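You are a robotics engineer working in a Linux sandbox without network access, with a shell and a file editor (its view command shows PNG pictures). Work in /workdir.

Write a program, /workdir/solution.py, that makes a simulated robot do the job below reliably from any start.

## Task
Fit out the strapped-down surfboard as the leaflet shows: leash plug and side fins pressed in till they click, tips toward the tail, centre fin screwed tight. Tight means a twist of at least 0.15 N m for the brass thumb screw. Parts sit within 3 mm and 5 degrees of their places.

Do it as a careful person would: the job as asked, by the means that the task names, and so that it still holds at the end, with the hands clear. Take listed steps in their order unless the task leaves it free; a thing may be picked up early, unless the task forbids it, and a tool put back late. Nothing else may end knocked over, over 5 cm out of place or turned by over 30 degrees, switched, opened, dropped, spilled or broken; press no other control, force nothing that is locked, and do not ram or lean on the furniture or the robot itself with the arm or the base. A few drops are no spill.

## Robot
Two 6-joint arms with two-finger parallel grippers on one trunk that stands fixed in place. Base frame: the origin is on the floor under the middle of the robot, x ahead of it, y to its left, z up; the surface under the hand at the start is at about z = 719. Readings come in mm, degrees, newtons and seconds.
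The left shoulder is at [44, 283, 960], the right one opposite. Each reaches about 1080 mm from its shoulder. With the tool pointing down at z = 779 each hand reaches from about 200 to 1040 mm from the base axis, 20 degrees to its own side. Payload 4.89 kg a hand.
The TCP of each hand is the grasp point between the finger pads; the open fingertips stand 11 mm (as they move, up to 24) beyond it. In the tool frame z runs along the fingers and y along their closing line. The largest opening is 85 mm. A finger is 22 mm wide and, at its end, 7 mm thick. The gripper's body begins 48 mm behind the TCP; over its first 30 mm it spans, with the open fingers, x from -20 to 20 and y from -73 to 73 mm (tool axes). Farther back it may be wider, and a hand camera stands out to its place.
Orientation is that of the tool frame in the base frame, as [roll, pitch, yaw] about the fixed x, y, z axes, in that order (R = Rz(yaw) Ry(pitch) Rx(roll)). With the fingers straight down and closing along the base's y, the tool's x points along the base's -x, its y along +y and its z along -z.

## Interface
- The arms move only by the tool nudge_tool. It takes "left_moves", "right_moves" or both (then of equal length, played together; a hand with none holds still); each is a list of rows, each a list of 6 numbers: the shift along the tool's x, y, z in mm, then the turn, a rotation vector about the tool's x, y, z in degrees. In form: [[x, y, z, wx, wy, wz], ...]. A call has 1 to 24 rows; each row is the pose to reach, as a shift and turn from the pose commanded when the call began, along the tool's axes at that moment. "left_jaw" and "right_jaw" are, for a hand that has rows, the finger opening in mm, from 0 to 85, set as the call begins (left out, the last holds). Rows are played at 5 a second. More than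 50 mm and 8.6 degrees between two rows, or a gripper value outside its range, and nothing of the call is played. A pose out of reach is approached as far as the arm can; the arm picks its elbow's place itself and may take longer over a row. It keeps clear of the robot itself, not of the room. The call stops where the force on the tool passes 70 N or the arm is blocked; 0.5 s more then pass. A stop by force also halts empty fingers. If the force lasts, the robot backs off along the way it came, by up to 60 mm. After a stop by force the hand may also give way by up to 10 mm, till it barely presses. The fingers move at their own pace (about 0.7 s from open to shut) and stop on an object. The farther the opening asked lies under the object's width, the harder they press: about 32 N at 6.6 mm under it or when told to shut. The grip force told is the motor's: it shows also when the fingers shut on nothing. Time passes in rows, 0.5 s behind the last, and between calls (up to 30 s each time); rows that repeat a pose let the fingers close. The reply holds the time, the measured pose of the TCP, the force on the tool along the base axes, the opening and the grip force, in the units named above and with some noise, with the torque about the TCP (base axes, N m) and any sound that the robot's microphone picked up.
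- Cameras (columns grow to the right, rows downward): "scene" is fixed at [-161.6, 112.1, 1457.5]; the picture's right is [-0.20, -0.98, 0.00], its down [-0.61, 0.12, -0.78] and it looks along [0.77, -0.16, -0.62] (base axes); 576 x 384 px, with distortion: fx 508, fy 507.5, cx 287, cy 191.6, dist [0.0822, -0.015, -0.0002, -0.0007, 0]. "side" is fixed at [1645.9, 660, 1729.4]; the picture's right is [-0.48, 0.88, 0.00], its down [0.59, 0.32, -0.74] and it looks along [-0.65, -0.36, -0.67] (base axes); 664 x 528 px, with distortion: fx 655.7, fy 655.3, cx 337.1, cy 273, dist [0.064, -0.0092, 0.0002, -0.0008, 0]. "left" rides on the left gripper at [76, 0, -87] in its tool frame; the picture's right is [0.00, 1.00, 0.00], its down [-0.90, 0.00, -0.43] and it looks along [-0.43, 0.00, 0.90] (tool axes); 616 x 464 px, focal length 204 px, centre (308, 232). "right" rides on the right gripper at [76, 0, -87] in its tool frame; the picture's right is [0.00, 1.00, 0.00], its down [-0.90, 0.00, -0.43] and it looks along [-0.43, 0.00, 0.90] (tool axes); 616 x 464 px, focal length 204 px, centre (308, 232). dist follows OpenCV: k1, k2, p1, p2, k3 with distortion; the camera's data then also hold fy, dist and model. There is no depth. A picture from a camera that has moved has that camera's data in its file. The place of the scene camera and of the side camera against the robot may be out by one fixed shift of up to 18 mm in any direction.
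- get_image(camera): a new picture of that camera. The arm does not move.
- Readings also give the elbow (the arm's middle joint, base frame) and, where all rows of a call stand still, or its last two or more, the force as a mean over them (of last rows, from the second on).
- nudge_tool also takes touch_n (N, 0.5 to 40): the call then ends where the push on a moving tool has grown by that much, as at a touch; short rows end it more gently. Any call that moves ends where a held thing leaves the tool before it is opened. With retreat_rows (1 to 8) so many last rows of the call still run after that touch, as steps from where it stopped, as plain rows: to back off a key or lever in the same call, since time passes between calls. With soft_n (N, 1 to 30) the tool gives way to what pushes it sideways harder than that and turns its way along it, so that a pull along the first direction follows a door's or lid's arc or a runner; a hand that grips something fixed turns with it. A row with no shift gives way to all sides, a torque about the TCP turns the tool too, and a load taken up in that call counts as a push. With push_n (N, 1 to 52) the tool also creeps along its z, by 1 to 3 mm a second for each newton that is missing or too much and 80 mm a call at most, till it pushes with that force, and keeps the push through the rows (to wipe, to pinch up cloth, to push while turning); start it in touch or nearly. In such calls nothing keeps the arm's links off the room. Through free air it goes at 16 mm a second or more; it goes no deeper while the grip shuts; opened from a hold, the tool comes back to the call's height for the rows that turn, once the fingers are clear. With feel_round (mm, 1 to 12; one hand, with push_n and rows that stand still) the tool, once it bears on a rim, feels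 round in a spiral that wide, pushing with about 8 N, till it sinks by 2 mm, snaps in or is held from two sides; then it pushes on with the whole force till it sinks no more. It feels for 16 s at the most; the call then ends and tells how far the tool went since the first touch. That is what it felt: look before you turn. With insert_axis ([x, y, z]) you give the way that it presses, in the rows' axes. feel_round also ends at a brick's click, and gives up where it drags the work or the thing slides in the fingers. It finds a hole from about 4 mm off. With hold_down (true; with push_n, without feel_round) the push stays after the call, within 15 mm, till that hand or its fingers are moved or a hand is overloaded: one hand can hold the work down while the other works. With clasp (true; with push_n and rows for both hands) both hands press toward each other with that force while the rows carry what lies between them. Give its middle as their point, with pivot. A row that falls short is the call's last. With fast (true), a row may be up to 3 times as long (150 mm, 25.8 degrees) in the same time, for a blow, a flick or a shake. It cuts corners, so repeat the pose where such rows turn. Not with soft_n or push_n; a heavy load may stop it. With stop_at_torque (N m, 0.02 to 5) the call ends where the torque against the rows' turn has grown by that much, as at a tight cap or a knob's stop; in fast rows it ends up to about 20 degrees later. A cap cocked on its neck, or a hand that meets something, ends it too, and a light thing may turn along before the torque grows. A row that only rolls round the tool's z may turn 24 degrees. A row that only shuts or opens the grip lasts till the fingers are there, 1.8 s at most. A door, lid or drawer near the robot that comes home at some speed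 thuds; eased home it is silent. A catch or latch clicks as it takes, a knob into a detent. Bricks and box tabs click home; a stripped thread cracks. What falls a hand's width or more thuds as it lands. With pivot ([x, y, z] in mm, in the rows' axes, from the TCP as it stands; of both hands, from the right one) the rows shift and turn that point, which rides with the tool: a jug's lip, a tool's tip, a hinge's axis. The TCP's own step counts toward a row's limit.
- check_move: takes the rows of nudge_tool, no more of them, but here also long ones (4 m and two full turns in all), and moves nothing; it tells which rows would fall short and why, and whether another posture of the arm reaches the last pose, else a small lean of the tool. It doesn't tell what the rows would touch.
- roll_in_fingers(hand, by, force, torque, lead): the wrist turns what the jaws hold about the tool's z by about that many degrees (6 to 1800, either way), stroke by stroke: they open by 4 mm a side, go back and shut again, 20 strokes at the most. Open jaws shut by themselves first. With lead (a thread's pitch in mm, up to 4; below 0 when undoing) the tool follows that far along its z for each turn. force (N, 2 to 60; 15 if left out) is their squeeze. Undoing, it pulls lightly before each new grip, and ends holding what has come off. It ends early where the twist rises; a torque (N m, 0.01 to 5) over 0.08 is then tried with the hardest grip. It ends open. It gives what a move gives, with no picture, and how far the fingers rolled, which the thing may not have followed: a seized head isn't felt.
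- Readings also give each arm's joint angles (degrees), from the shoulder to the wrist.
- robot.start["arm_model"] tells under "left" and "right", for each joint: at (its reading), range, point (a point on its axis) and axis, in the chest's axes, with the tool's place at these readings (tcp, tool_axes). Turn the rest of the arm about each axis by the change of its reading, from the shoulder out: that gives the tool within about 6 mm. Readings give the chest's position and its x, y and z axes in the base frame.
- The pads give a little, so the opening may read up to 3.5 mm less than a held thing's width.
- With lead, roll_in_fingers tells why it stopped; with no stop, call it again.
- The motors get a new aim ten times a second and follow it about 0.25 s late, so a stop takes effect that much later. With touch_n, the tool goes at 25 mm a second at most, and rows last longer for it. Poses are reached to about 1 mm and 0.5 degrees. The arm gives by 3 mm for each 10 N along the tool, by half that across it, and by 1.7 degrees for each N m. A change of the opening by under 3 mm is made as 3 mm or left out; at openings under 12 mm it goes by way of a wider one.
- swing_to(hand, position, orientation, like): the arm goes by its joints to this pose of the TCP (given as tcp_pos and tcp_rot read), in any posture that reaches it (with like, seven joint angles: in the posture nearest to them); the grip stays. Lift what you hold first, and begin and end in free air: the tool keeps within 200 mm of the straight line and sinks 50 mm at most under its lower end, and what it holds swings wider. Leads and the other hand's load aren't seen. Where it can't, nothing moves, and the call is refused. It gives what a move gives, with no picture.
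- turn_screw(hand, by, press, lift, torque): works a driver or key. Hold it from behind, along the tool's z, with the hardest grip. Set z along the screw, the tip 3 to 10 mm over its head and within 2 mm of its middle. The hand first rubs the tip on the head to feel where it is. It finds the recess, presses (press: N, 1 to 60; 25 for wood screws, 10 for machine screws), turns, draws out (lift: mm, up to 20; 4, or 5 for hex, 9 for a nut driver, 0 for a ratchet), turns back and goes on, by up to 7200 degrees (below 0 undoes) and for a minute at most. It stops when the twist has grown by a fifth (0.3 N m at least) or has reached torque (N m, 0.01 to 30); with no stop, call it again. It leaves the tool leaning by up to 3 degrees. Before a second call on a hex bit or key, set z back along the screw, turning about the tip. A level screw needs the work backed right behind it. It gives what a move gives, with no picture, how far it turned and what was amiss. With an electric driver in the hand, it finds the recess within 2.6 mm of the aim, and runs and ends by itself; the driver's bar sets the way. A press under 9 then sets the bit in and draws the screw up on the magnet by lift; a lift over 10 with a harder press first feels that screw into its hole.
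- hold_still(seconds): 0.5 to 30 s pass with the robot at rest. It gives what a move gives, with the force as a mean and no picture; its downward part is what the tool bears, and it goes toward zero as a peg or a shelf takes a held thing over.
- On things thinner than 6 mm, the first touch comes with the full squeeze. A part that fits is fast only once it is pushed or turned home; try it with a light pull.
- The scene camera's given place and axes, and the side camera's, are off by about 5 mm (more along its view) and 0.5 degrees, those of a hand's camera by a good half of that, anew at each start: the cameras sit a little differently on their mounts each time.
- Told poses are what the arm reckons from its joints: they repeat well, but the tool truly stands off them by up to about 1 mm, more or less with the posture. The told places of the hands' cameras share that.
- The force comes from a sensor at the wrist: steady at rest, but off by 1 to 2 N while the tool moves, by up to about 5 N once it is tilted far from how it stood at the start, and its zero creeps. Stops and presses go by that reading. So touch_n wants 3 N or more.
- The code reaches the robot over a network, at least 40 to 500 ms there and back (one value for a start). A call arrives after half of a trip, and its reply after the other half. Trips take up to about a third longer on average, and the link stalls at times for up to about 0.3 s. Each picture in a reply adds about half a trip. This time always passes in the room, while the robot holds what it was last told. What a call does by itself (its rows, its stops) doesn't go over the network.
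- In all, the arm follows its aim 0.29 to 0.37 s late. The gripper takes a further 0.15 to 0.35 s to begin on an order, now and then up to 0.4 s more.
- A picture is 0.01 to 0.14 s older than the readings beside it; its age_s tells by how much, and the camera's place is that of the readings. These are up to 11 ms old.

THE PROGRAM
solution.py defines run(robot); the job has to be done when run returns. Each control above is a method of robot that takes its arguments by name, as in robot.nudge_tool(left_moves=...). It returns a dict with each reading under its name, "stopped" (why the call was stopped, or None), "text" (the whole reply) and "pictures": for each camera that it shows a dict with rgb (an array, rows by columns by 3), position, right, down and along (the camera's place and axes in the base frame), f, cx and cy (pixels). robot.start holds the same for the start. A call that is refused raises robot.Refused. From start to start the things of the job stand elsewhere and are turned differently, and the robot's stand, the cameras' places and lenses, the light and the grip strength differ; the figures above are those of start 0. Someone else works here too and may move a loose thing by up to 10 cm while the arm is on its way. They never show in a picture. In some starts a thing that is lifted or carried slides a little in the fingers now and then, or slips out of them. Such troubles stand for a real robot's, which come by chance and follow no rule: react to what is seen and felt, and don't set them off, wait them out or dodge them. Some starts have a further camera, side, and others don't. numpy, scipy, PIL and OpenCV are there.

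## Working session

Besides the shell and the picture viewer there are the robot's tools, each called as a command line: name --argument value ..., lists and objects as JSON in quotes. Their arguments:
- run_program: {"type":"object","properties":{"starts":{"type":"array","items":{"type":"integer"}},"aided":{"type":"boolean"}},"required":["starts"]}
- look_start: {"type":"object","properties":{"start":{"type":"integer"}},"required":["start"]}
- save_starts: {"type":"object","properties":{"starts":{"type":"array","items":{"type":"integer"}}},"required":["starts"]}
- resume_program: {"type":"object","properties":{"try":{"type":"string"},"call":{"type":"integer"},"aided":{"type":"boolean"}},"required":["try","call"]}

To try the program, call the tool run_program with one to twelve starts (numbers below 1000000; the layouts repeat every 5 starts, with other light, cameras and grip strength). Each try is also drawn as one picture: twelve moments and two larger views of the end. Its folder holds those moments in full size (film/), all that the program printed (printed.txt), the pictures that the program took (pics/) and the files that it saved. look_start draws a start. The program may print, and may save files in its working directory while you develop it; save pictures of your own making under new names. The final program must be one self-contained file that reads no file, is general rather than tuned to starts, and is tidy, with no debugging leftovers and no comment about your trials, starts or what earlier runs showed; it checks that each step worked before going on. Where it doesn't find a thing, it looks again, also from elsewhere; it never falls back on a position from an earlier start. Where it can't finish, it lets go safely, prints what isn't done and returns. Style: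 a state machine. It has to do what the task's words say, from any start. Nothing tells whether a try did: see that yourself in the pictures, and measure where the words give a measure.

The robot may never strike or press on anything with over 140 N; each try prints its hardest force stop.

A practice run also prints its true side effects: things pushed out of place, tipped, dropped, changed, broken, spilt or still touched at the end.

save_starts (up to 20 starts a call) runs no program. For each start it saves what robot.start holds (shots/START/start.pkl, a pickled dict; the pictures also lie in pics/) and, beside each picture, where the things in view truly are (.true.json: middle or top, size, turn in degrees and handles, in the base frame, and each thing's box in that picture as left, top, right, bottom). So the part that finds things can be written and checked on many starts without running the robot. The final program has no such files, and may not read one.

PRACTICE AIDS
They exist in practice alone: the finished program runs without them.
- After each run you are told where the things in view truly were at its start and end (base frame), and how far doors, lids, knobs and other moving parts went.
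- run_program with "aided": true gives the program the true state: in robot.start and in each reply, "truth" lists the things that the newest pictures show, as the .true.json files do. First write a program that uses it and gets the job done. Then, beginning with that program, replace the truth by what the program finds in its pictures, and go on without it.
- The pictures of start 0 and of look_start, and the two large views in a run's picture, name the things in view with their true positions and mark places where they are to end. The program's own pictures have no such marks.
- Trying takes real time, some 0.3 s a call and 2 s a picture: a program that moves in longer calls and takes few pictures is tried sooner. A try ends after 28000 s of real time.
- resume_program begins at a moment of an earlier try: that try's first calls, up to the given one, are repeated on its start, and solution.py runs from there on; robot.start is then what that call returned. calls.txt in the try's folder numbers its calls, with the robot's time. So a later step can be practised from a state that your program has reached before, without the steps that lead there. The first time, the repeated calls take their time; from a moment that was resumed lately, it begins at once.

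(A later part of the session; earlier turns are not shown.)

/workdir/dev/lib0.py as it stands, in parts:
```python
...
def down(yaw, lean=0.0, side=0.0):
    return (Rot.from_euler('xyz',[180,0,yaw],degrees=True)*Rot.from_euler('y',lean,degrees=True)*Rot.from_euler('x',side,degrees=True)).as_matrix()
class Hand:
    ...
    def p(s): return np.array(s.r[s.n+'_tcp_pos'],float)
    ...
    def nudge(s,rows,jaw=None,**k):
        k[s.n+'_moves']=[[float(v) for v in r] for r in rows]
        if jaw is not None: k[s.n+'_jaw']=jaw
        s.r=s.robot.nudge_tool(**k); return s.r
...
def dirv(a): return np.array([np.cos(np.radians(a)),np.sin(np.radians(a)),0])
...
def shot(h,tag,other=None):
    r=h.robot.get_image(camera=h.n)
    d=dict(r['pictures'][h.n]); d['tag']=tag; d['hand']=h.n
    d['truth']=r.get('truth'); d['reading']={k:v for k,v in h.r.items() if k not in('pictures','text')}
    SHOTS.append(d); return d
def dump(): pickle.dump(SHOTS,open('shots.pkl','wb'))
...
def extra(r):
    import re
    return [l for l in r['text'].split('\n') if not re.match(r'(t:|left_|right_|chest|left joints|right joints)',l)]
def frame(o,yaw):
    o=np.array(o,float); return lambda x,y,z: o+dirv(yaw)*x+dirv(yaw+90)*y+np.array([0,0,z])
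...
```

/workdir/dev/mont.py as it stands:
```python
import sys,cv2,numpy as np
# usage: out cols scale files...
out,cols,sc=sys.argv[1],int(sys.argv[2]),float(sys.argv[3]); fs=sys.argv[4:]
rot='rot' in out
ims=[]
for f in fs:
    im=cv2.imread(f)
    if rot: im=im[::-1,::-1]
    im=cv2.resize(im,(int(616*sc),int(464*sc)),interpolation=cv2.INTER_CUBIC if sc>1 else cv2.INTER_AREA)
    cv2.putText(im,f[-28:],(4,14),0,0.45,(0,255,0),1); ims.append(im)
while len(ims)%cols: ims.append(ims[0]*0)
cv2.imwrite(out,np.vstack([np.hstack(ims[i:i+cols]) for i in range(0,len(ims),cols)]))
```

View /tmp/a.png

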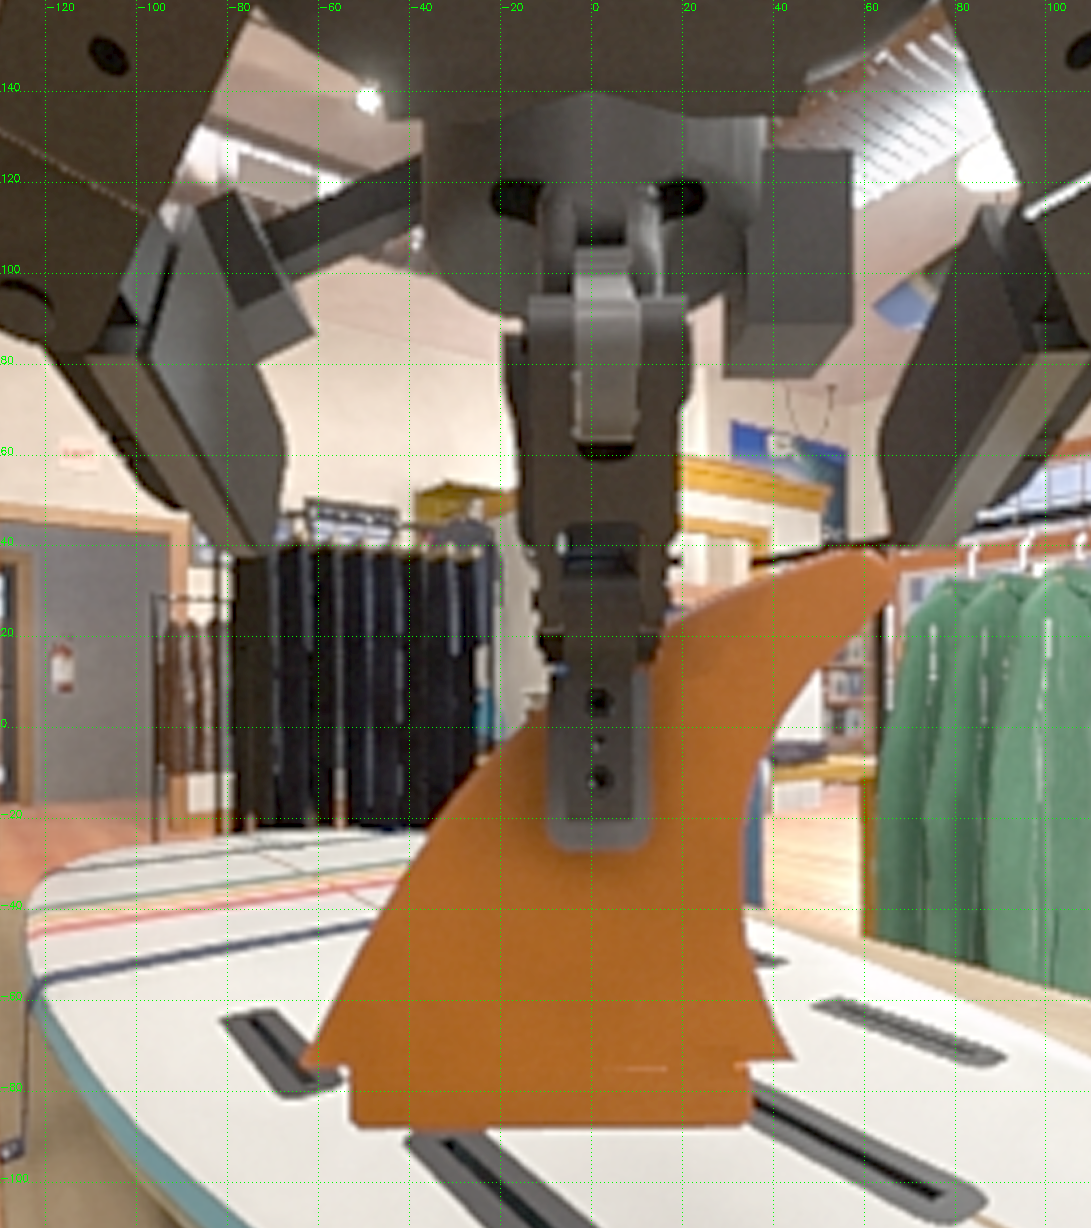

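```bash
cd /workdir; cat >> dev/lib0.py <<'E'
class CH(Hand):
    def __init__(s,robot,name):
        Hand.__init__(s,robot,name); s.sync()
    def sync(s): s.cp=s.p; s.cR=s.R
    def go(s,p,R=None,step=40,ang=8,jaw=None,hold=1,**k):
        R=s.cR if R is None else R
        for _ in range(5):
            d=s.cR.T@(np.array(p)-s.cp); w=Rot.from_matrix(s.cR.T@R).as_rotvec(degrees=True)
            n=int(max(1,np.ceil(np.linalg.norm(d)/step),np.ceil(np.linalg.norm(w)/ang)))
            rows=[np.r_[d,w]*min(1,(i+1)/n) for i in range(min(n+hold,24))]
            s.nudge(rows,jaw,**k)
            s.cp=s.cp+s.cR@rows[-1][:3]; s.cR=s.cR@Rot.from_rotvec(rows[-1][3:],degrees=True).as_matrix()
            if s.r['stopped']: print('STOP',s.r['stopped']); s.sync()
            if n<=24 or s.r['stopped']: break
        return s.r
    def jaw(s,w): s.nudge([[0]*6]*3,jaw=w)
    def show(s,tag=''):
        r=s.r;n=s.n
        print(tag,r[n+'_tcp_pos'],'e',np.round(s.p-s.cp,1),np.round(Rot.from_matrix(s.R@s.cR.T).as_rotvec(degrees=True),1),'F',r[n+'_wrist_force'],'T',r[n+'_wrist_torque'],'w',r[n+'_grip_width'],r[n+'_gripper_force'],r['stopped'] or '',extra(r) or '')
    def press(s,step,fmax,n=30):
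        for i in range(n):
            s.go(s.cp-[0,0,step]); s.show(' dn')
            if s.r[s.n+'_wrist_force'][2]>fmax: break
def tr(d,name): print('TRUTH',[(t['centre'],t['yaw'],t['tilt'],t['foot_top_z']) for t in (d['truth'] or []) if name in t['name']])
E
cat > dev/e4.py <<'E'
def run(robot):
    L=CH(robot,'left'); Rr=CH(robot,'right')
    Rr.go([450,-600,1100])
    Y=-128.86; B=frame([710.45,105.8,811],Y); K=frame(np.array([490.3,-59.2,739])+88*dirv(Y),Y)
    R=down(Y+180)
    L.go(K(-99.5,-40,150),R,jaw=40); L.go(K(-99.5,-40,31)); L.show('at'); shot(L,'pre'); L.jaw(0); L.show('shut')
    L.go(K(-99.5,-40,150)); tr(shot(L,'lift'),'plug'); L.go(B(0,0,70)); L.go(B(0,0,36)); L.show('over');tr(shot(L,'over'),'plug')
    L.press(2,8); L.jaw(40); L.go(B(0,0,60)); tr(shot(L,'plug'),'plug'); L.jaw(0); L.go(B(0,0,34)); L.press(2,40); L.go(B(0,0,150),jaw=35); tr(shot(L,'plug'),'plug')
    L.go(K(14,0,220)); L.go(K(14,0,92)); L.jaw(0); L.show('teal'); L.go(K(14,0,120),step=6); L.show(); L.go(K(14,0,240)); shot(L,'teal')
    x=-201.2+88+14
    L.go(B(x,0,170)); L.go(B(x,0,111)); L.show('over'); tr(shot(L,'teal'),'teal'); L.press(2.5,12); L.go(B(x,0,92)); L.jaw(40); L.go(B(x,0,200)); tr(shot(L,'teal'),'teal')
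    L.go(K(-100,-110,270)); L.go(K(-100,-110,27.5)); L.jaw(0); L.show('screw');shot(L,'screw'); L.go(K(-100,-110,50),step=4); L.show();L.go(K(-100,-110,280)); tr(shot(L,'screw'),'screw')
    L.go(B(-201.2,0,210)); L.go(B(-201.2,0,46)); L.show('over'); tr(shot(L,'screw'),'screw'); L.press(2,6); tr(shot(L,'screw'),'screw')
    for i in range(4):
        L.r=robot.roll_in_fingers(hand='left',by=720,force=20,torque=0.25,lead=0.7); L.show('roll'); tr(shot(L,'screw'),'screw')
        print({k:v for k,v in L.r.items() if not k.startswith(('left_','right_','chest','truth','text'))})
        if 'twist' in L.r['text']: break
    L.sync(); L.go(L.p+[0,0,150]);shot(L,'end')
    dump()
E
cat dev/lib0.py dev/e4.py > solution.py
```

```text
(no output)
```

run_program --starts '[0]' --aided true

```text
start 0: the program ran to its end; ended at 110 s after 72 calls; force stops 0; side effects: none; picture: runs/006_start0/film.png
truly, at the start (base frame, mm): teal centre fin middle [439.0, -121.0, 798.0], turned -129.0 degrees; orange side fin middle [386.0, -103.0, 787.0], turned -129.0 degrees; orange side fin middle [510.0, -203.0, 787.0], turned -129.0 degrees; yellow side fin middle [346.0, -68.0, 776.0], turned -129.0 degrees; yellow side fin middle [470.0, -168.0, 776.0], turned -129.0 degrees; brass thumb screw middle [415.0, 11.0, 741.0], turned -129.0 degrees; red leash plug middle [465.0, -30.0, 746.0], turned -133.0 degrees; leaflet middle [791.0, -195.0, 852.0], turned -130.0 degrees
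truly, at the end (base frame, mm): teal centre fin middle [787.0, 200.0, 869.0], turned -129.0 degrees; orange side fin middle [386.0, -103.0, 787.0], turned -129.0 degrees; orange side fin middle [510.0, -203.0, 787.0], turned -129.0 degrees; yellow side fin middle [346.0, -68.0, 776.0], turned -129.0 degrees; yellow side fin middle [470.0, -168.0, 776.0], turned -129.0 degrees; brass thumb screw middle [825.0, 262.0, 817.0], turned -108.0 degrees; red leash plug middle [711.0, 106.0, 813.0], turned -130.0 degrees
 -0.8  0.2] F [7.0, -6.7, 3.6] T [-0.21, -0.26, 0.05] w 24.5 31.8  
 [411.5, 19.3, 789.0] e [-0.7  0.1  0. ] [0.  0.  0.1] F [-0.2, -0.5, -0.9] T [0.07, -0.03, 0.01] w 24.5 31.5  
TRUTH [([410.0, 15.0, 989.0], -129.0, 6, [973.0, 1006.0])]
over [835.7, 263.3, 856.5] e [-1.   0.8 -0.5] [0.  0.  0.1] F [-0.5, 0.3, -0.3] T [-0.03, -0.05, 0.02] w 24.5 32.1  
TRUTH [([834.0, 259.0, 827.0], -129.0, 6, [810.0, 843.0])]
 dn [836.0, 263.3, 854.4] e [-0.7  0.8 -0.6] [0.  0.  0.1] F [-0.3, -0.1, 0.2] T [-0.01, -0.07, 0.02] w 24.5 31.5  
 dn [836.0, 263.3, 854.4] e [-0.7  0.8  1.4] [-0.1 -0.1  0.1] F [-0.8, -0.1, 4.3] T [0.0, 0.03, 0.02] w 24.5 31.6  
 dn [836.1, 263.3, 854.4] e [-0.6  0.8  3.4] [-0.1 -0.1  0.1] F [-1.7, 0.0, 7.9] T [0.0, 0.06, 0.02] w 24.5 31.8  
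TRUTH [([834.0, 259.0, 825.0], -129.0, 6, [808.0, 841.0])]
roll [837.4, 262.7, 858.5] e [0.7 0.2 7.5] [ 1.000e-01 -3.000e-01  1.799e+02] F [-0.2, -0.2, 0.5] T [0.0, -0.01, 0.01] w 0.0 26.3 the grip shut on nothing ['fingers rolled: 0.0', 'strokes: 0', 'stopped: the grip shut on nothing']
TRUTH [([826.0, 262.0, 817.0], -109.0, 64, [796.0, 839.0])]
{'stopped': 'the grip shut on nothing', 't': 100.7, 'fingers rolled': 0.0, 'strokes': 0, 'pictures': {}}
roll [837.4, 262.7, 858.5] e [0.7 0.2 7.5] [ 1.000e-01 -3.000e-01  1.799e+02] F [-0.3, -0.3, 0.4] T [0.03, -0.02, 0.0] w 0.0 25.7 the jaws are shut, and hold nothing ['fingers rolled: 0.0', 'strokes: 0', 'stopped: the jaws are shut, and hold nothing']
TRUTH [([826.0, 262.0, 817.0], -109.0, 64, [796.0, 839.0])]
{'stopped': 'the jaws are shut, and hold nothing', 't': 103.1, 'fingers rolled': 0.0, 'strokes': 0, 'pictures': {}}
roll [837.4, 262.7, 858.5] e [0.7 0.2 7.5] [ 1.000e-01 -3.000e-01  1.799e+02] F [-0.4, -0.2, 0.4] T [0.01, -0.04, 0.0] w 0.0 25.4 the jaws are shut, and hold nothing ['fingers rolled: 0.0', 'strokes: 0', 'stopped: the jaws are shut, and hold nothing']
TRUTH [([826.0, 262.0, 817.0], -109.0, 64, [796.0, 839.0])]
{'stopped': 'the jaws are shut, and hold nothing', 't': 105.5, 'fingers rolled': 0.0, 'strokes': 0, 'pictures': {}}
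roll [837.4, 262.7, 858.5] e [0.7 0.2 7.5] [ 1.000e-01 -3.000e-01  1.799e+02] F [-0.3, -0.2, 0.4] T [0.0, -0.02, 0.01] w 0.0 25.5 the jaws are shut, and hold nothing ['fingers rolled: 0.0', 'strokes: 0', 'stopped: the jaws are shut, and hold nothing']
TRUTH [([826.0, 262.0, 817.0], -109.0, 64, [796.0, 839.0])]
{'stopped': 'the jaws are shut, and hold nothing', 't': 107.8, 'fingers rolled': 0.0, 'strokes': 0, 'pictures': {}}
```

```bash
cd /workdir; D=$(ls -d runs/* | tail -1); cat $D/printed.txt | head -50 | cut -c1-200; F=($(ls $D/pics/*.png | grep -v /000_)); python3 dev/mont.py /tmp/a.png 4 0.8 ${F[@]}
```

```text
at [466.0, -24.7, 770.1] e [-0.4  0.4  0.1] [0.  0.  0.1] F [-0.3, 0.0, 0.7] T [0.01, -0.03, 0.02] w 40.5 0.0  
shut [465.9, -24.9, 770.1] e [-0.5  0.2  0.1] [0.  0.  0.1] F [-0.2, 0.1, 0.5] T [0.0, -0.03, 0.01] w 24.0 31.7  
TRUTH [([463.0, -28.0, 866.0], -133.0, 0, [857.0, 875.0])]
over [710.5, 106.5, 846.7] e [ 0.   0.7 -0.3] [0.  0.  0.1] F [0.1, -0.1, 0.0] T [0.01, 0.02, 0.01] w 24.0 31.4  
TRUTH [([708.0, 103.0, 823.0], -133.0, 0, [814.0, 832.0])]
 dn [710.4, 106.3, 844.8] e [-0.1  0.5 -0.2] [0.  0.  0.1] F [0.1, -0.3, 0.1] T [0.04, 0.03, 0.02] w 24.0 31.9  
 dn [710.3, 106.5, 842.9] e [-0.2  0.7 -0.1] [0.  0.  0.1] F [-0.1, 0.2, 0.0] T [-0.03, -0.01, 0.01] w 24.0 31.5  
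 dn [710.4, 106.5, 842.4] e [-0.1  0.7  1.4] [-0.1  0.1  0.1] F [0.0, 0.1, 3.0] T [0.03, 0.06, 0.01] w 24.0 31.6  
 dn [710.4, 106.5, 842.4] e [-0.1  0.7  3.4] [-0.1  0.1  0.1] F [-1.4, 0.8, 6.7] T [0.01, 0.11, 0.01] w 24.0 31.4  
 dn [710.6, 106.4, 842.2] e [0.1 0.6 5.2] [-0.1  0.1  0.1] F [-3.0, 1.5, 11.6] T [-0.04, 0.1, 0.0] w 24.0 31.7  
TRUTH [([711.0, 106.0, 813.0], -129.0, 24, [800.0, 826.0])]
 dn [709.6, 106.1, 849.4] e [-0.9  0.3  6.4] [-0.3 -0.   0.1] F [-3.0, -1.5, 13.9] T [-0.03, 0.11, 0.02] w 0.0 22.0  
 dn [709.6, 106.1, 849.3] e [-0.9  0.3  8.3] [-0.4  0.   0.1] F [-4.2, -1.1, 18.0] T [-0.06, 0.17, 0.03] w 0.0 21.8  
 dn [709.6, 106.1, 849.2] e [-0.9  0.3 10.2] [-0.4 -0.   0.1] F [-5.2, -0.8, 22.2] T [-0.04, 0.19, 0.02] w 0.0 22.1  
 dn [709.6, 106.1, 849.2] e [-0.9  0.3 12.2] [-0.4 -0.   0.1] F [-6.2, -0.2, 26.0] T [-0.09, 0.23, 0.01] w 0.0 21.4  
 dn [709.6, 106.1, 849.1] e [-0.9  0.3 14.1] [-0.4 -0.   0.1] F [-7.0, 0.4, 30.5] T [-0.13, 0.29, 0.0] w 0.0 21.6  
 dn [709.6, 106.0, 849.1] e [-0.9  0.2 16.1] [-0.4 -0.   0.1] F [-8.1, 0.6, 34.6] T [-0.09, 0.32, 0.01] w 0.0 22.0  
 dn [709.6, 106.0, 849.0] e [-0.9  0.2 18. ] [-0.6 -0.1  0.1] F [-8.8, 1.0, 38.4] T [-0.09, 0.39, 0.01] w 0.0 22.0  
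 dn [709.6, 106.0, 849.0] e [-0.9  0.2 20. ] [-0.6 -0.1  0.1] F [-10.1, 1.7, 42.5] T [-0.15, 0.39, 0.01] w 0.0 21.5  
TRUTH [([711.0, 106.0, 813.0], -130.0, 24, [800.0, 826.0])]
teal [426.5, -138.6, 831.2] e [0.2 0.  0.2] [0.1 0.1 0.1] F [-0.2, 0.0, -0.3] T [0.0, -0.03, 0.02] w 6.0 30.7  
 [425.9, -138.0, 858.9] e [-0.4  0.6 -0.1] [0.1 0.1 0.1] F [-0.2, -0.4, -1.4] T [0.06, -0.03, 0.0] w 6.0 31.6  
over [772.1, 183.5, 921.7] e [-0.6  0.5 -0.3] [-0.  -0.   0.1] F [-0.1, -0.2, -1.3] T [0.01, 0.0, 0.01] w 6.0 30.8  
TRUTH [([785.0, 200.0, 889.0], -129.0, 0, [814.0, 964.0])]
 dn [771.8, 183.4, 919.4] e [-0.9  0.4 -0.1] [-0.  -0.   0.1] F [-0.1, -0.2, -0.6] T [0.02, 0.01, 0.02] w 6.0 31.3  
 dn [772.2, 183.6, 917.0] e [-0.5  0.6  0. ] [0.1 0.1 0.1] F [-0.3, -0.3, 0.5] T [0.03, 0.02, 0.03] w 6.0 31.0  
 dn [772.2, 183.6, 917.0] e [-0.5  0.6  2.5] [0.1 0.1 0.1] F [-0.2, 0.0, 4.3] T [0.03, 0.12, 0.02] w 6.0 31.0  
 dn [772.9, 183.5, 917.0] e [0.2 0.5 5. ] [0.1 0.1 0.1] F [-0.6, 0.5, 10.2] T [0.01, 0.12, 0.02] w 6.0 31.2  
 dn [773.3, 183.7, 916.9] e [0.6 0.7 7.4] [-0.1 -0.2  0.1] F [0.4, 0.6, 13.7] T [-0.08, 0.1, 0.03] w 6.0 30.6  
TRUTH [([786.0, 200.0, 869.0], -129.0, 0, [794.0, 944.0])]
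screw [415.3, 16.8, 769.4] e [ 3.1 -2.4  2.9] [-0.6 -0.8  0.2] F [7.0, -6.7, 3.6] T [-0.21, -0.26, 0.05] w 24.5 31.8  
 [411.5, 19.3, 789.0] e [-0.7  0.1  0. ] [0.  0.  0.1] F [-0.2, -0.5, -0.9] T [0.07, -0.03, 0.01] w 24.5 31.5  
TRUTH [([410.0, 15.0, 989.0], -129.0, 6, [973.0, 1006.0])]
over [835.7, 263.3, 856.5] e [-1.   0.8 -0.5] [0.  0.  0.1] F [-0.5, 0.3, -0.3] T [-0.03, -0.05, 0.02] w 24.5 32.1  
TRUTH [([834.0, 259.0, 827.0], -129.0, 6, [810.0, 843.0])]
 dn [836.0, 263.3, 854.4] e [-0.7  0.8 -0.6] [0.  0.  0.1] F [-0.3, -0.1, 0.2] T [-0.01, -0.07, 0.02] w 24.5 31.5  
 dn [836.0, 263.3, 854.4] e [-0.7  0.8  1.4] [-0.1 -0.1  0.1] F [-0.8, -0.1, 4.3] T [0.0, 0.03, 0.02] w 24.5 31.6  
 dn [836.1, 263.3, 854.4] e [-0.6  0.8  3.4] [-0.1 -0.1  0.1] F [-1.7, 0.0, 7.9] T [0.0, 0.06, 0.02] w 24.5 31.8  
TRUTH [([834.0, 259.0, 825.0], -129.0, 6, [808.0, 841.0])]
roll [837.4, 262.7, 858.5] e [0.7 0.2 7.5] [ 1.000e-01 -3.000e-01  1.799e+02] F [-0.2, -0.2, 0.5] T [0.0, -0.01, 0.01] w 0.0 26.3 the grip shut on nothing ['fingers rolled: 0.0', 'strokes: 0', 'stoppe
TRUTH [([826.0, 262.0, 817.0], -109.0, 64, [796.0, 839.0])]
{'stopped': 'the grip shut on nothing', 't': 100.7, 'fingers rolled': 0.0, 'strokes': 0, 'pictures': {}}
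roll [837.4, 262.7, 858.5] e [0.7 0.2 7.5] [ 1.000e-01 -3.000e-01  1.799e+02] F [-0.3, -0.3, 0.4] T [0.03, -0.02, 0.0] w 0.0 25.7 the jaws are shut, and hold nothing ['fingers rolled: 0.0', 'strokes: 
TRUTH [([826.0, 262.0, 817.0], -109.0, 64, [796.0, 839.0])]
{'stopped': 'the jaws are shut, and hold nothing', 't': 103.1, 'fingers rolled': 0.0, 'strokes': 0, 'pictures': {}}
roll [837.4, 262.7, 858.5] e [0.7 0.2 7.5] [ 1.000e-01 -3.000e-01  1.799e+02] F [-0.4, -0.2, 0.4] T [0.01, -0.04, 0.0] w 0.0 25.4 the jaws are shut, and hold nothing ['fingers rolled: 0.0', 'strokes: 
TRUTH [([826.0, 262.0, 817.0], -109.0, 64, [796.0, 839.0])]
{'stopped': 'the jaws are shut, and hold nothing', 't': 105.5, 'fingers rolled': 0.0, 'strokes': 0, 'pictures': {}}
roll [837.4, 262.7, 858.5] e [0.7 0.2 7.5] [ 1.000e-01 -3.000e-01  1.799e+02] F [-0.3, -0.2, 0.4] T [0.0, -0.02, 0.01] w 0.0 25.5 the jaws are shut, and hold nothing ['fingers rolled: 0.0', 'strokes: 
TRUTH [([826.0, 262.0, 817.0], -109.0, 64, [796.0, 839.0])]
```

View /tmp/a.png

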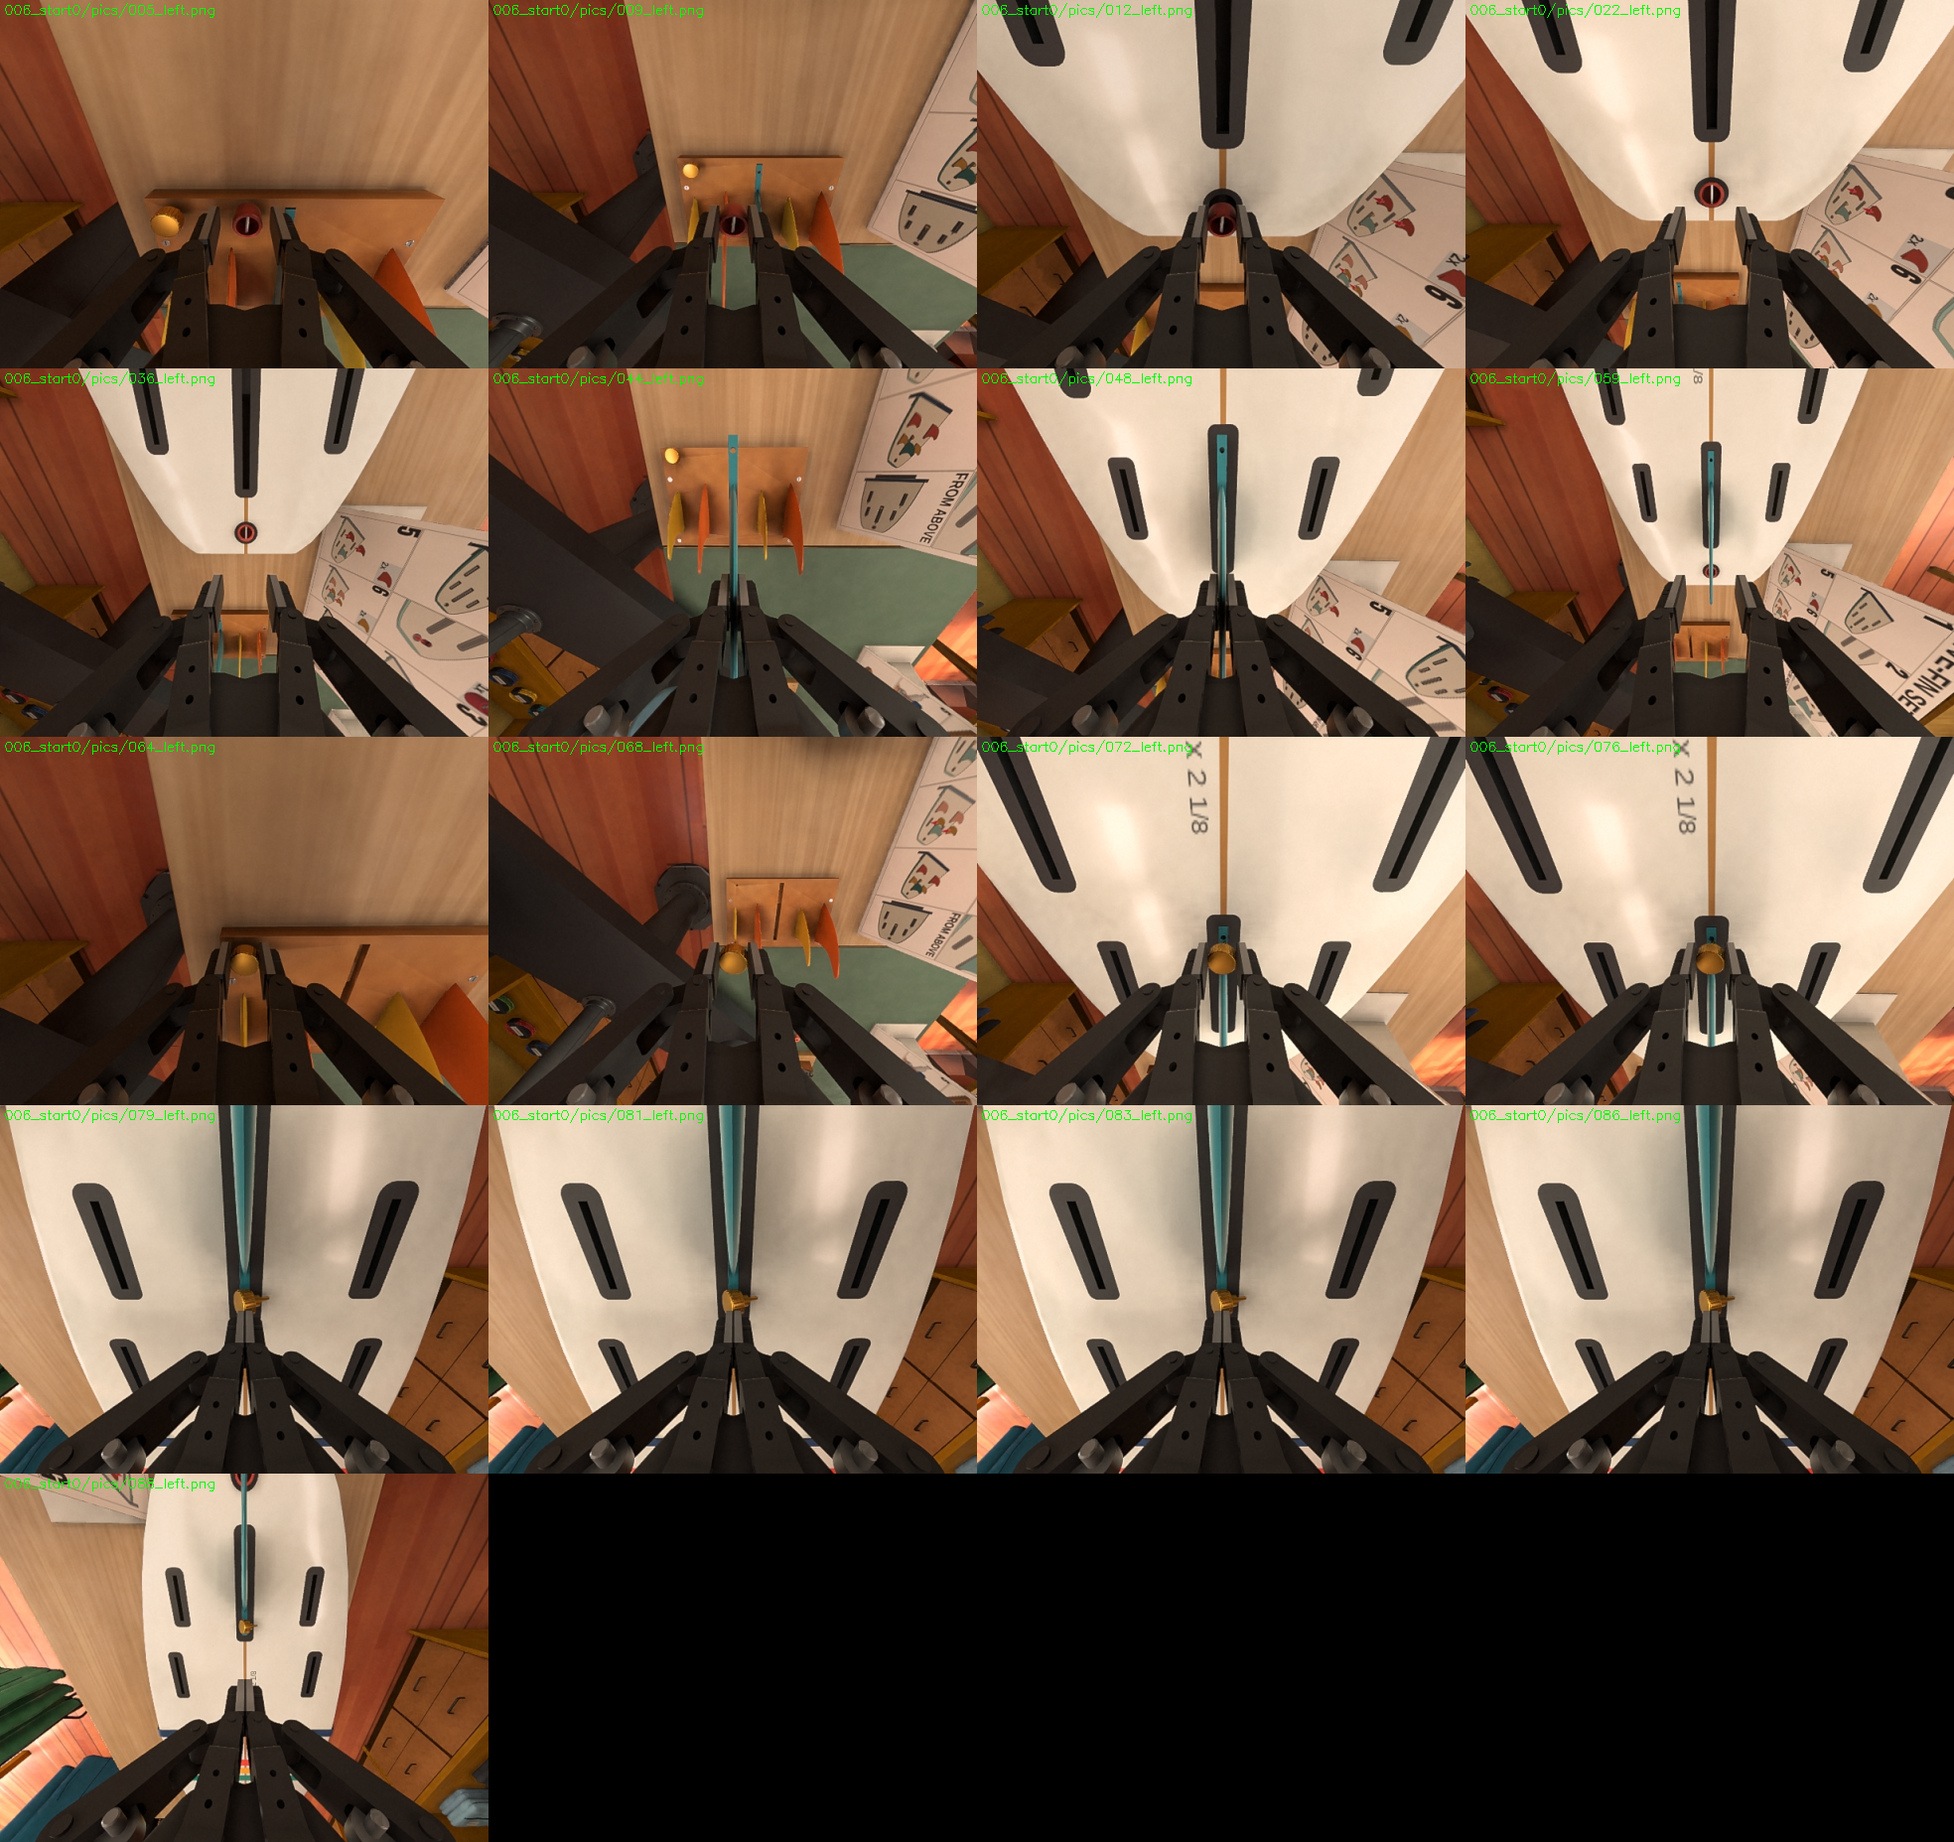

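```bash
cd /workdir; cat > dev/e5.py <<'E'
def run(robot):
    L=CH(robot,'left'); Rr=CH(robot,'right')
    Rr.go([450,-600,1100])
    Y=-128.86; B=frame([710.45+.4,105.8-.5,811],Y); K=frame(np.array([490.3,-59.2,739])+88*dirv(Y),Y)
    R=down(Y+180)
    L.go(K(12,-53,200),R,jaw=30); L.go(K(12,-53,72)); L.jaw(0); L.go(K(12,-53,100),step=6); L.go(K(12,-53,260)); L.go(B(-288,-135,130)); L.go(B(-288,-135,91)); L.show('over')
    L.press(4,5,4); L.jaw(30); L.go(B(-288,-135,200),jaw=85); tr(shot(L,'placed'),'orange')
    RB=Rot.from_euler('z',Y,degrees=True).as_matrix()
    for phi,gam,gx,gh in ((50,15,15,62),(50,0,10,58),(50,30,24,72),(50,42,36,84)):
        Re=RB@Rot.from_euler('y',gam,degrees=True).as_matrix()@down(-90,-phi)
        g=B(-300+gx,-135,gh+1.2)+Re[:,2]*2
        print('=====',phi,gam)
        L.go(g-Re[:,2]*70,Re,jaw=85); tr(shot(L,'pre'),'orange'); L.go(g,step=10); L.show('at'); print(L.r['left_joint angles'])
        L.jaw(0); L.show('shut'); tr(shot(L,'shut'),'orange')
        L.go(g+[0,0,24],step=3); L.show('lift'); tr(shot(L,'lift'),'orange')
        L.go(g+[0,0,40]+dirv(Y+90)*150); L.go(g+[0,0,40]); L.go(g+[0,0,18]); L.show('back'); tr(shot(L,'back'),'orange')
        L.press(3,5,6)
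        if L.p[2]>g[2]+8: break
        L.jaw(85); L.go(g-Re[:,2]*70,step=10)
    dump()
E
cat dev/lib0.py dev/e5.py > solution.py
```

```text
(no output)
```

run_program --starts '[0]' --aided true

```text
start 0: the program ran to its end; ended at 69 s after 46 calls; force stops 1, the hardest at 76 N; side effects: fin large0 is still touched; picture: runs/007_start0/film.png
truly, at the start (base frame, mm): teal centre fin middle [439.0, -121.0, 798.0], turned -129.0 degrees; orange side fin middle [386.0, -103.0, 787.0], turned -129.0 degrees; orange side fin middle [510.0, -203.0, 787.0], turned -129.0 degrees; yellow side fin middle [346.0, -68.0, 776.0], turned -129.0 degrees; yellow side fin middle [470.0, -168.0, 776.0], turned -129.0 degrees; brass thumb screw middle [415.0, 11.0, 741.0], turned -129.0 degrees; red leash plug middle [465.0, -30.0, 746.0], turned -133.0 degrees; leaflet middle [791.0, -195.0, 852.0], turned -130.0 degrees
truly, at the end (base frame, mm): teal centre fin middle [439.0, -121.0, 798.0], turned -129.0 degrees; orange side fin middle [788.0, 424.0, 875.0], turned -129.0 degrees; orange side fin middle [510.0, -203.0, 787.0], turned -129.0 degrees; yellow side fin middle [346.0, -68.0, 776.0], turned -129.0 degrees; yellow side fin middle [470.0, -168.0, 776.0], turned -129.0 degrees; brass thumb screw middle [415.0, 11.0, 741.0], turned -129.0 degrees; red leash plug middle [465.0, -30.0, 746.0], turned -133.0 degrees
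0])]
lift [785.8, 411.7, 896.4] e [-0.1  0.5 -0.6] [ 0.  -0.   0.1] F [-1.0, -0.2, -0.5] T [0.09, -0.05, 0.11] w 65.2 26.8  
TRUTH [([788.0, 416.0, 883.0], -128.0, 3, [816.0, 949.0]), ([510.0, -203.0, 787.0], -129.0, 0, [723.0, 850.0])]
back [785.3, 411.3, 891.0] e [-0.6  0.1  0. ] [ 0.  -0.   0.1] F [-0.6, 0.0, 0.3] T [0.12, 0.08, 0.08] w 65.2 26.8  
TRUTH [([788.0, 416.0, 878.0], -128.0, 3, [811.0, 944.0]), ([510.0, -203.0, 787.0], -129.0, 0, [723.0, 850.0])]
 dn [785.5, 411.2, 887.5] e [-0.4 -0.  -0.5] [ 0.  -0.   0.1] F [-0.8, 0.0, 0.3] T [0.1, 0.06, 0.09] w 65.2 26.0  
 dn [785.7, 411.3, 884.3] e [-0.2  0.1 -0.7] [ 0.1 -0.1  0.1] F [-0.4, 0.0, 0.2] T [0.08, 0.04, 0.06] w 65.2 26.2  
 dn [785.7, 411.5, 882.6] e [-0.2  0.3  0.6] [ 0.1 -0.1 -0.3] F [-0.2, 0.6, 3.4] T [0.12, 0.03, -0.03] w 65.2 26.6  
 dn [786.3, 411.8, 878.8] e [ 0.4  0.6 -0.2] [ 0.3  0.1 -0.3] F [0.6, 0.8, -0.9] T [0.11, -0.12, 0.04] w 64.8 31.3  
 dn [786.2, 411.5, 876.4] e [0.3 0.3 0.4] [ 0.6 -0.1 -0.2] F [0.4, 0.9, 2.6] T [0.28, -0.14, 0.07] w 64.5 31.0  
 dn [785.8, 411.4, 875.2] e [-0.1  0.2  2.2] [ 0.9 -0.4 -0.3] F [-1.5, -0.3, 7.8] T [0.45, -0.21, 0.01] w 64.5 31.2  
===== 50 0
TRUTH [([786.0, 416.0, 860.0], -129.0, 0, [797.0, 924.0]), ([510.0, -203.0, 787.0], -129.0, 0, [723.0, 850.0])]
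at [788.6, 414.8, 868.9] e [-0.3 -0.1 -0. ] [0.1 0.1 0.1] F [-1.5, -0.1, 0.6] T [0.09, -0.04, 0.13] w 85.2 0.1  
[-23.8, 38.1, 0.0, 106.0, 172.8, 47.2, -51.2]
shut [789.0, 414.7, 873.1] e [ 0.1 -0.2  4.2] [ 0.6 -1.2 -0.7] F [-0.7, -0.2, 8.0] T [0.43, -0.54, -0.55] w 77.5 30.1  
TRUTH [([790.0, 416.0, 863.0], -129.0, 4, [795.0, 930.0]), ([510.0, -203.0, 787.0], -129.0, 0, [723.0, 850.0])]
lift [789.9, 415.8, 894.7] e [1.  0.9 1.8] [ 1.1 -1.4 -0.9] F [2.5, 1.4, 2.9] T [0.6, -0.67, -0.29] w 63.5 31.0  
TRUTH [([790.0, 422.0, 873.0], -128.0, 14, [796.0, 950.0]), ([510.0, -203.0, 787.0], -129.0, 0, [723.0, 850.0])]
STOP stopped in row 3 (left hand): the force on the tool passed its limit at 76 N (the readings are from after the stop); the commanded pose is now the measured one
back [790.6, 411.4, 900.5] e [ 1.7 -3.5 13.6] [ 0.6 -2.1 -1.9] F [5.0, -9.3, 32.4] T [0.71, -0.79, -1.02] w 54.8 30.8  ['stops so far: 1, the hardest at 76 N']
TRUTH [([788.0, 424.0, 876.0], -129.0, 17, [796.0, 955.0]), ([510.0, -203.0, 787.0], -129.0, 0, [723.0, 850.0])]
 dn [790.5, 411.2, 900.2] e [ 1.6 -3.7 16.3] [ 0.8 -2.2 -1.9] F [2.4, -9.7, 37.0] T [0.82, -0.72, -0.97] w 54.8 31.4  ['stops so far: 1, the hardest at 76 N']
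```

```bash
cd /workdir; D=$(ls -d runs/* | tail -1); cat $D/printed.txt | sed 's/, (\[510.*//' | head -60 | cut -c1-170; F=($(ls $D/pics/*.png | grep -v /000_)); python3 dev/mont.py /tmp/a.png 4 0.7 ${F[@]:1}
```

```text
over [786.2, 414.8, 901.4] e [-0.2  0.5 -0.6] [-0.1 -0.2  0.2] F [0.0, 0.1, -0.4] T [-0.02, 0.01, 0.01] w 4.8 29.5  
 dn [786.0, 414.9, 897.5] e [-0.4  0.6 -0.5] [-0.1 -0.2  0.2] F [0.4, -0.1, -0.1] T [0.02, 0.06, 0.02] w 4.8 29.7  
 dn [786.2, 414.8, 894.2] e [-0.2  0.5  0.2] [-0.1 -0.2  0.2] F [0.2, -0.2, 0.0] T [0.01, -0.01, 0.02] w 4.8 29.3  
 dn [786.2, 414.8, 889.7] e [-0.2  0.5 -0.3] [-0.1 -0.2  0.2] F [-0.1, -0.1, 0.1] T [0.01, 0.01, 0.02] w 4.8 29.3  
 dn [786.3, 414.7, 885.7] e [-0.1  0.4 -0.3] [-0.1 -0.2  0.2] F [0.3, -0.1, -0.2] T [0.0, 0.05, 0.03] w 4.8 29.3  
TRUTH [([786.0, 415.0, 860.0], -129.0, 0, [797.0, 924.0])
===== 50 15
TRUTH [([786.0, 415.0, 860.0], -129.0, 0, [797.0, 924.0])
at [785.4, 412.1, 872.4] e [-0.5  0.9 -0.6] [ 0.1  0.1 -0.1] F [-1.0, 0.2, 0.7] T [0.08, 0.02, 0.09] w 85.2 0.1  
[-21.7, 38.4, 0.0, 110.1, 188.3, 54.2, -54.3]
shut [785.1, 411.9, 873.5] e [-0.8  0.7  0.5] [ 0.2 -0.1 -0.3] F [-1.0, -0.6, 1.7] T [0.19, -0.05, 0.07] w 66.8 30.5  
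TRUTH [([788.0, 416.0, 861.0], -128.0, 1, [796.0, 926.0])
lift [785.8, 411.7, 896.4] e [-0.1  0.5 -0.6] [ 0.  -0.   0.1] F [-1.0, -0.2, -0.5] T [0.09, -0.05, 0.11] w 65.2 26.8  
TRUTH [([788.0, 416.0, 883.0], -128.0, 3, [816.0, 949.0])
back [785.3, 411.3, 891.0] e [-0.6  0.1  0. ] [ 0.  -0.   0.1] F [-0.6, 0.0, 0.3] T [0.12, 0.08, 0.08] w 65.2 26.8  
TRUTH [([788.0, 416.0, 878.0], -128.0, 3, [811.0, 944.0])
 dn [785.5, 411.2, 887.5] e [-0.4 -0.  -0.5] [ 0.  -0.   0.1] F [-0.8, 0.0, 0.3] T [0.1, 0.06, 0.09] w 65.2 26.0  
 dn [785.7, 411.3, 884.3] e [-0.2  0.1 -0.7] [ 0.1 -0.1  0.1] F [-0.4, 0.0, 0.2] T [0.08, 0.04, 0.06] w 65.2 26.2  
 dn [785.7, 411.5, 882.6] e [-0.2  0.3  0.6] [ 0.1 -0.1 -0.3] F [-0.2, 0.6, 3.4] T [0.12, 0.03, -0.03] w 65.2 26.6  
 dn [786.3, 411.8, 878.8] e [ 0.4  0.6 -0.2] [ 0.3  0.1 -0.3] F [0.6, 0.8, -0.9] T [0.11, -0.12, 0.04] w 64.8 31.3  
 dn [786.2, 411.5, 876.4] e [0.3 0.3 0.4] [ 0.6 -0.1 -0.2] F [0.4, 0.9, 2.6] T [0.28, -0.14, 0.07] w 64.5 31.0  
 dn [785.8, 411.4, 875.2] e [-0.1  0.2  2.2] [ 0.9 -0.4 -0.3] F [-1.5, -0.3, 7.8] T [0.45, -0.21, 0.01] w 64.5 31.2  
===== 50 0
TRUTH [([786.0, 416.0, 860.0], -129.0, 0, [797.0, 924.0])
at [788.6, 414.8, 868.9] e [-0.3 -0.1 -0. ] [0.1 0.1 0.1] F [-1.5, -0.1, 0.6] T [0.09, -0.04, 0.13] w 85.2 0.1  
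[-23.8, 38.1, 0.0, 106.0, 172.8, 47.2, -51.2]
shut [789.0, 414.7, 873.1] e [ 0.1 -0.2  4.2] [ 0.6 -1.2 -0.7] F [-0.7, -0.2, 8.0] T [0.43, -0.54, -0.55] w 77.5 30.1  
TRUTH [([790.0, 416.0, 863.0], -129.0, 4, [795.0, 930.0])
lift [789.9, 415.8, 894.7] e [1.  0.9 1.8] [ 1.1 -1.4 -0.9] F [2.5, 1.4, 2.9] T [0.6, -0.67, -0.29] w 63.5 31.0  
TRUTH [([790.0, 422.0, 873.0], -128.0, 14, [796.0, 950.0])
STOP stopped in row 3 (left hand): the force on the tool passed its limit at 76 N (the readings are from after the stop); the commanded pose is now the measured one
back [790.6, 411.4, 900.5] e [ 1.7 -3.5 13.6] [ 0.6 -2.1 -1.9] F [5.0, -9.3, 32.4] T [0.71, -0.79, -1.02] w 54.8 30.8  ['stops so far: 1, the hardest at 76 N']
TRUTH [([788.0, 424.0, 876.0], -129.0, 17, [796.0, 955.0])
 dn [790.5, 411.2, 900.2] e [ 1.6 -3.7 16.3] [ 0.8 -2.2 -1.9] F [2.4, -9.7, 37.0] T [0.82, -0.72, -0.97] w 54.8 31.4  ['stops so far: 1, the hardest at 76 N']
```

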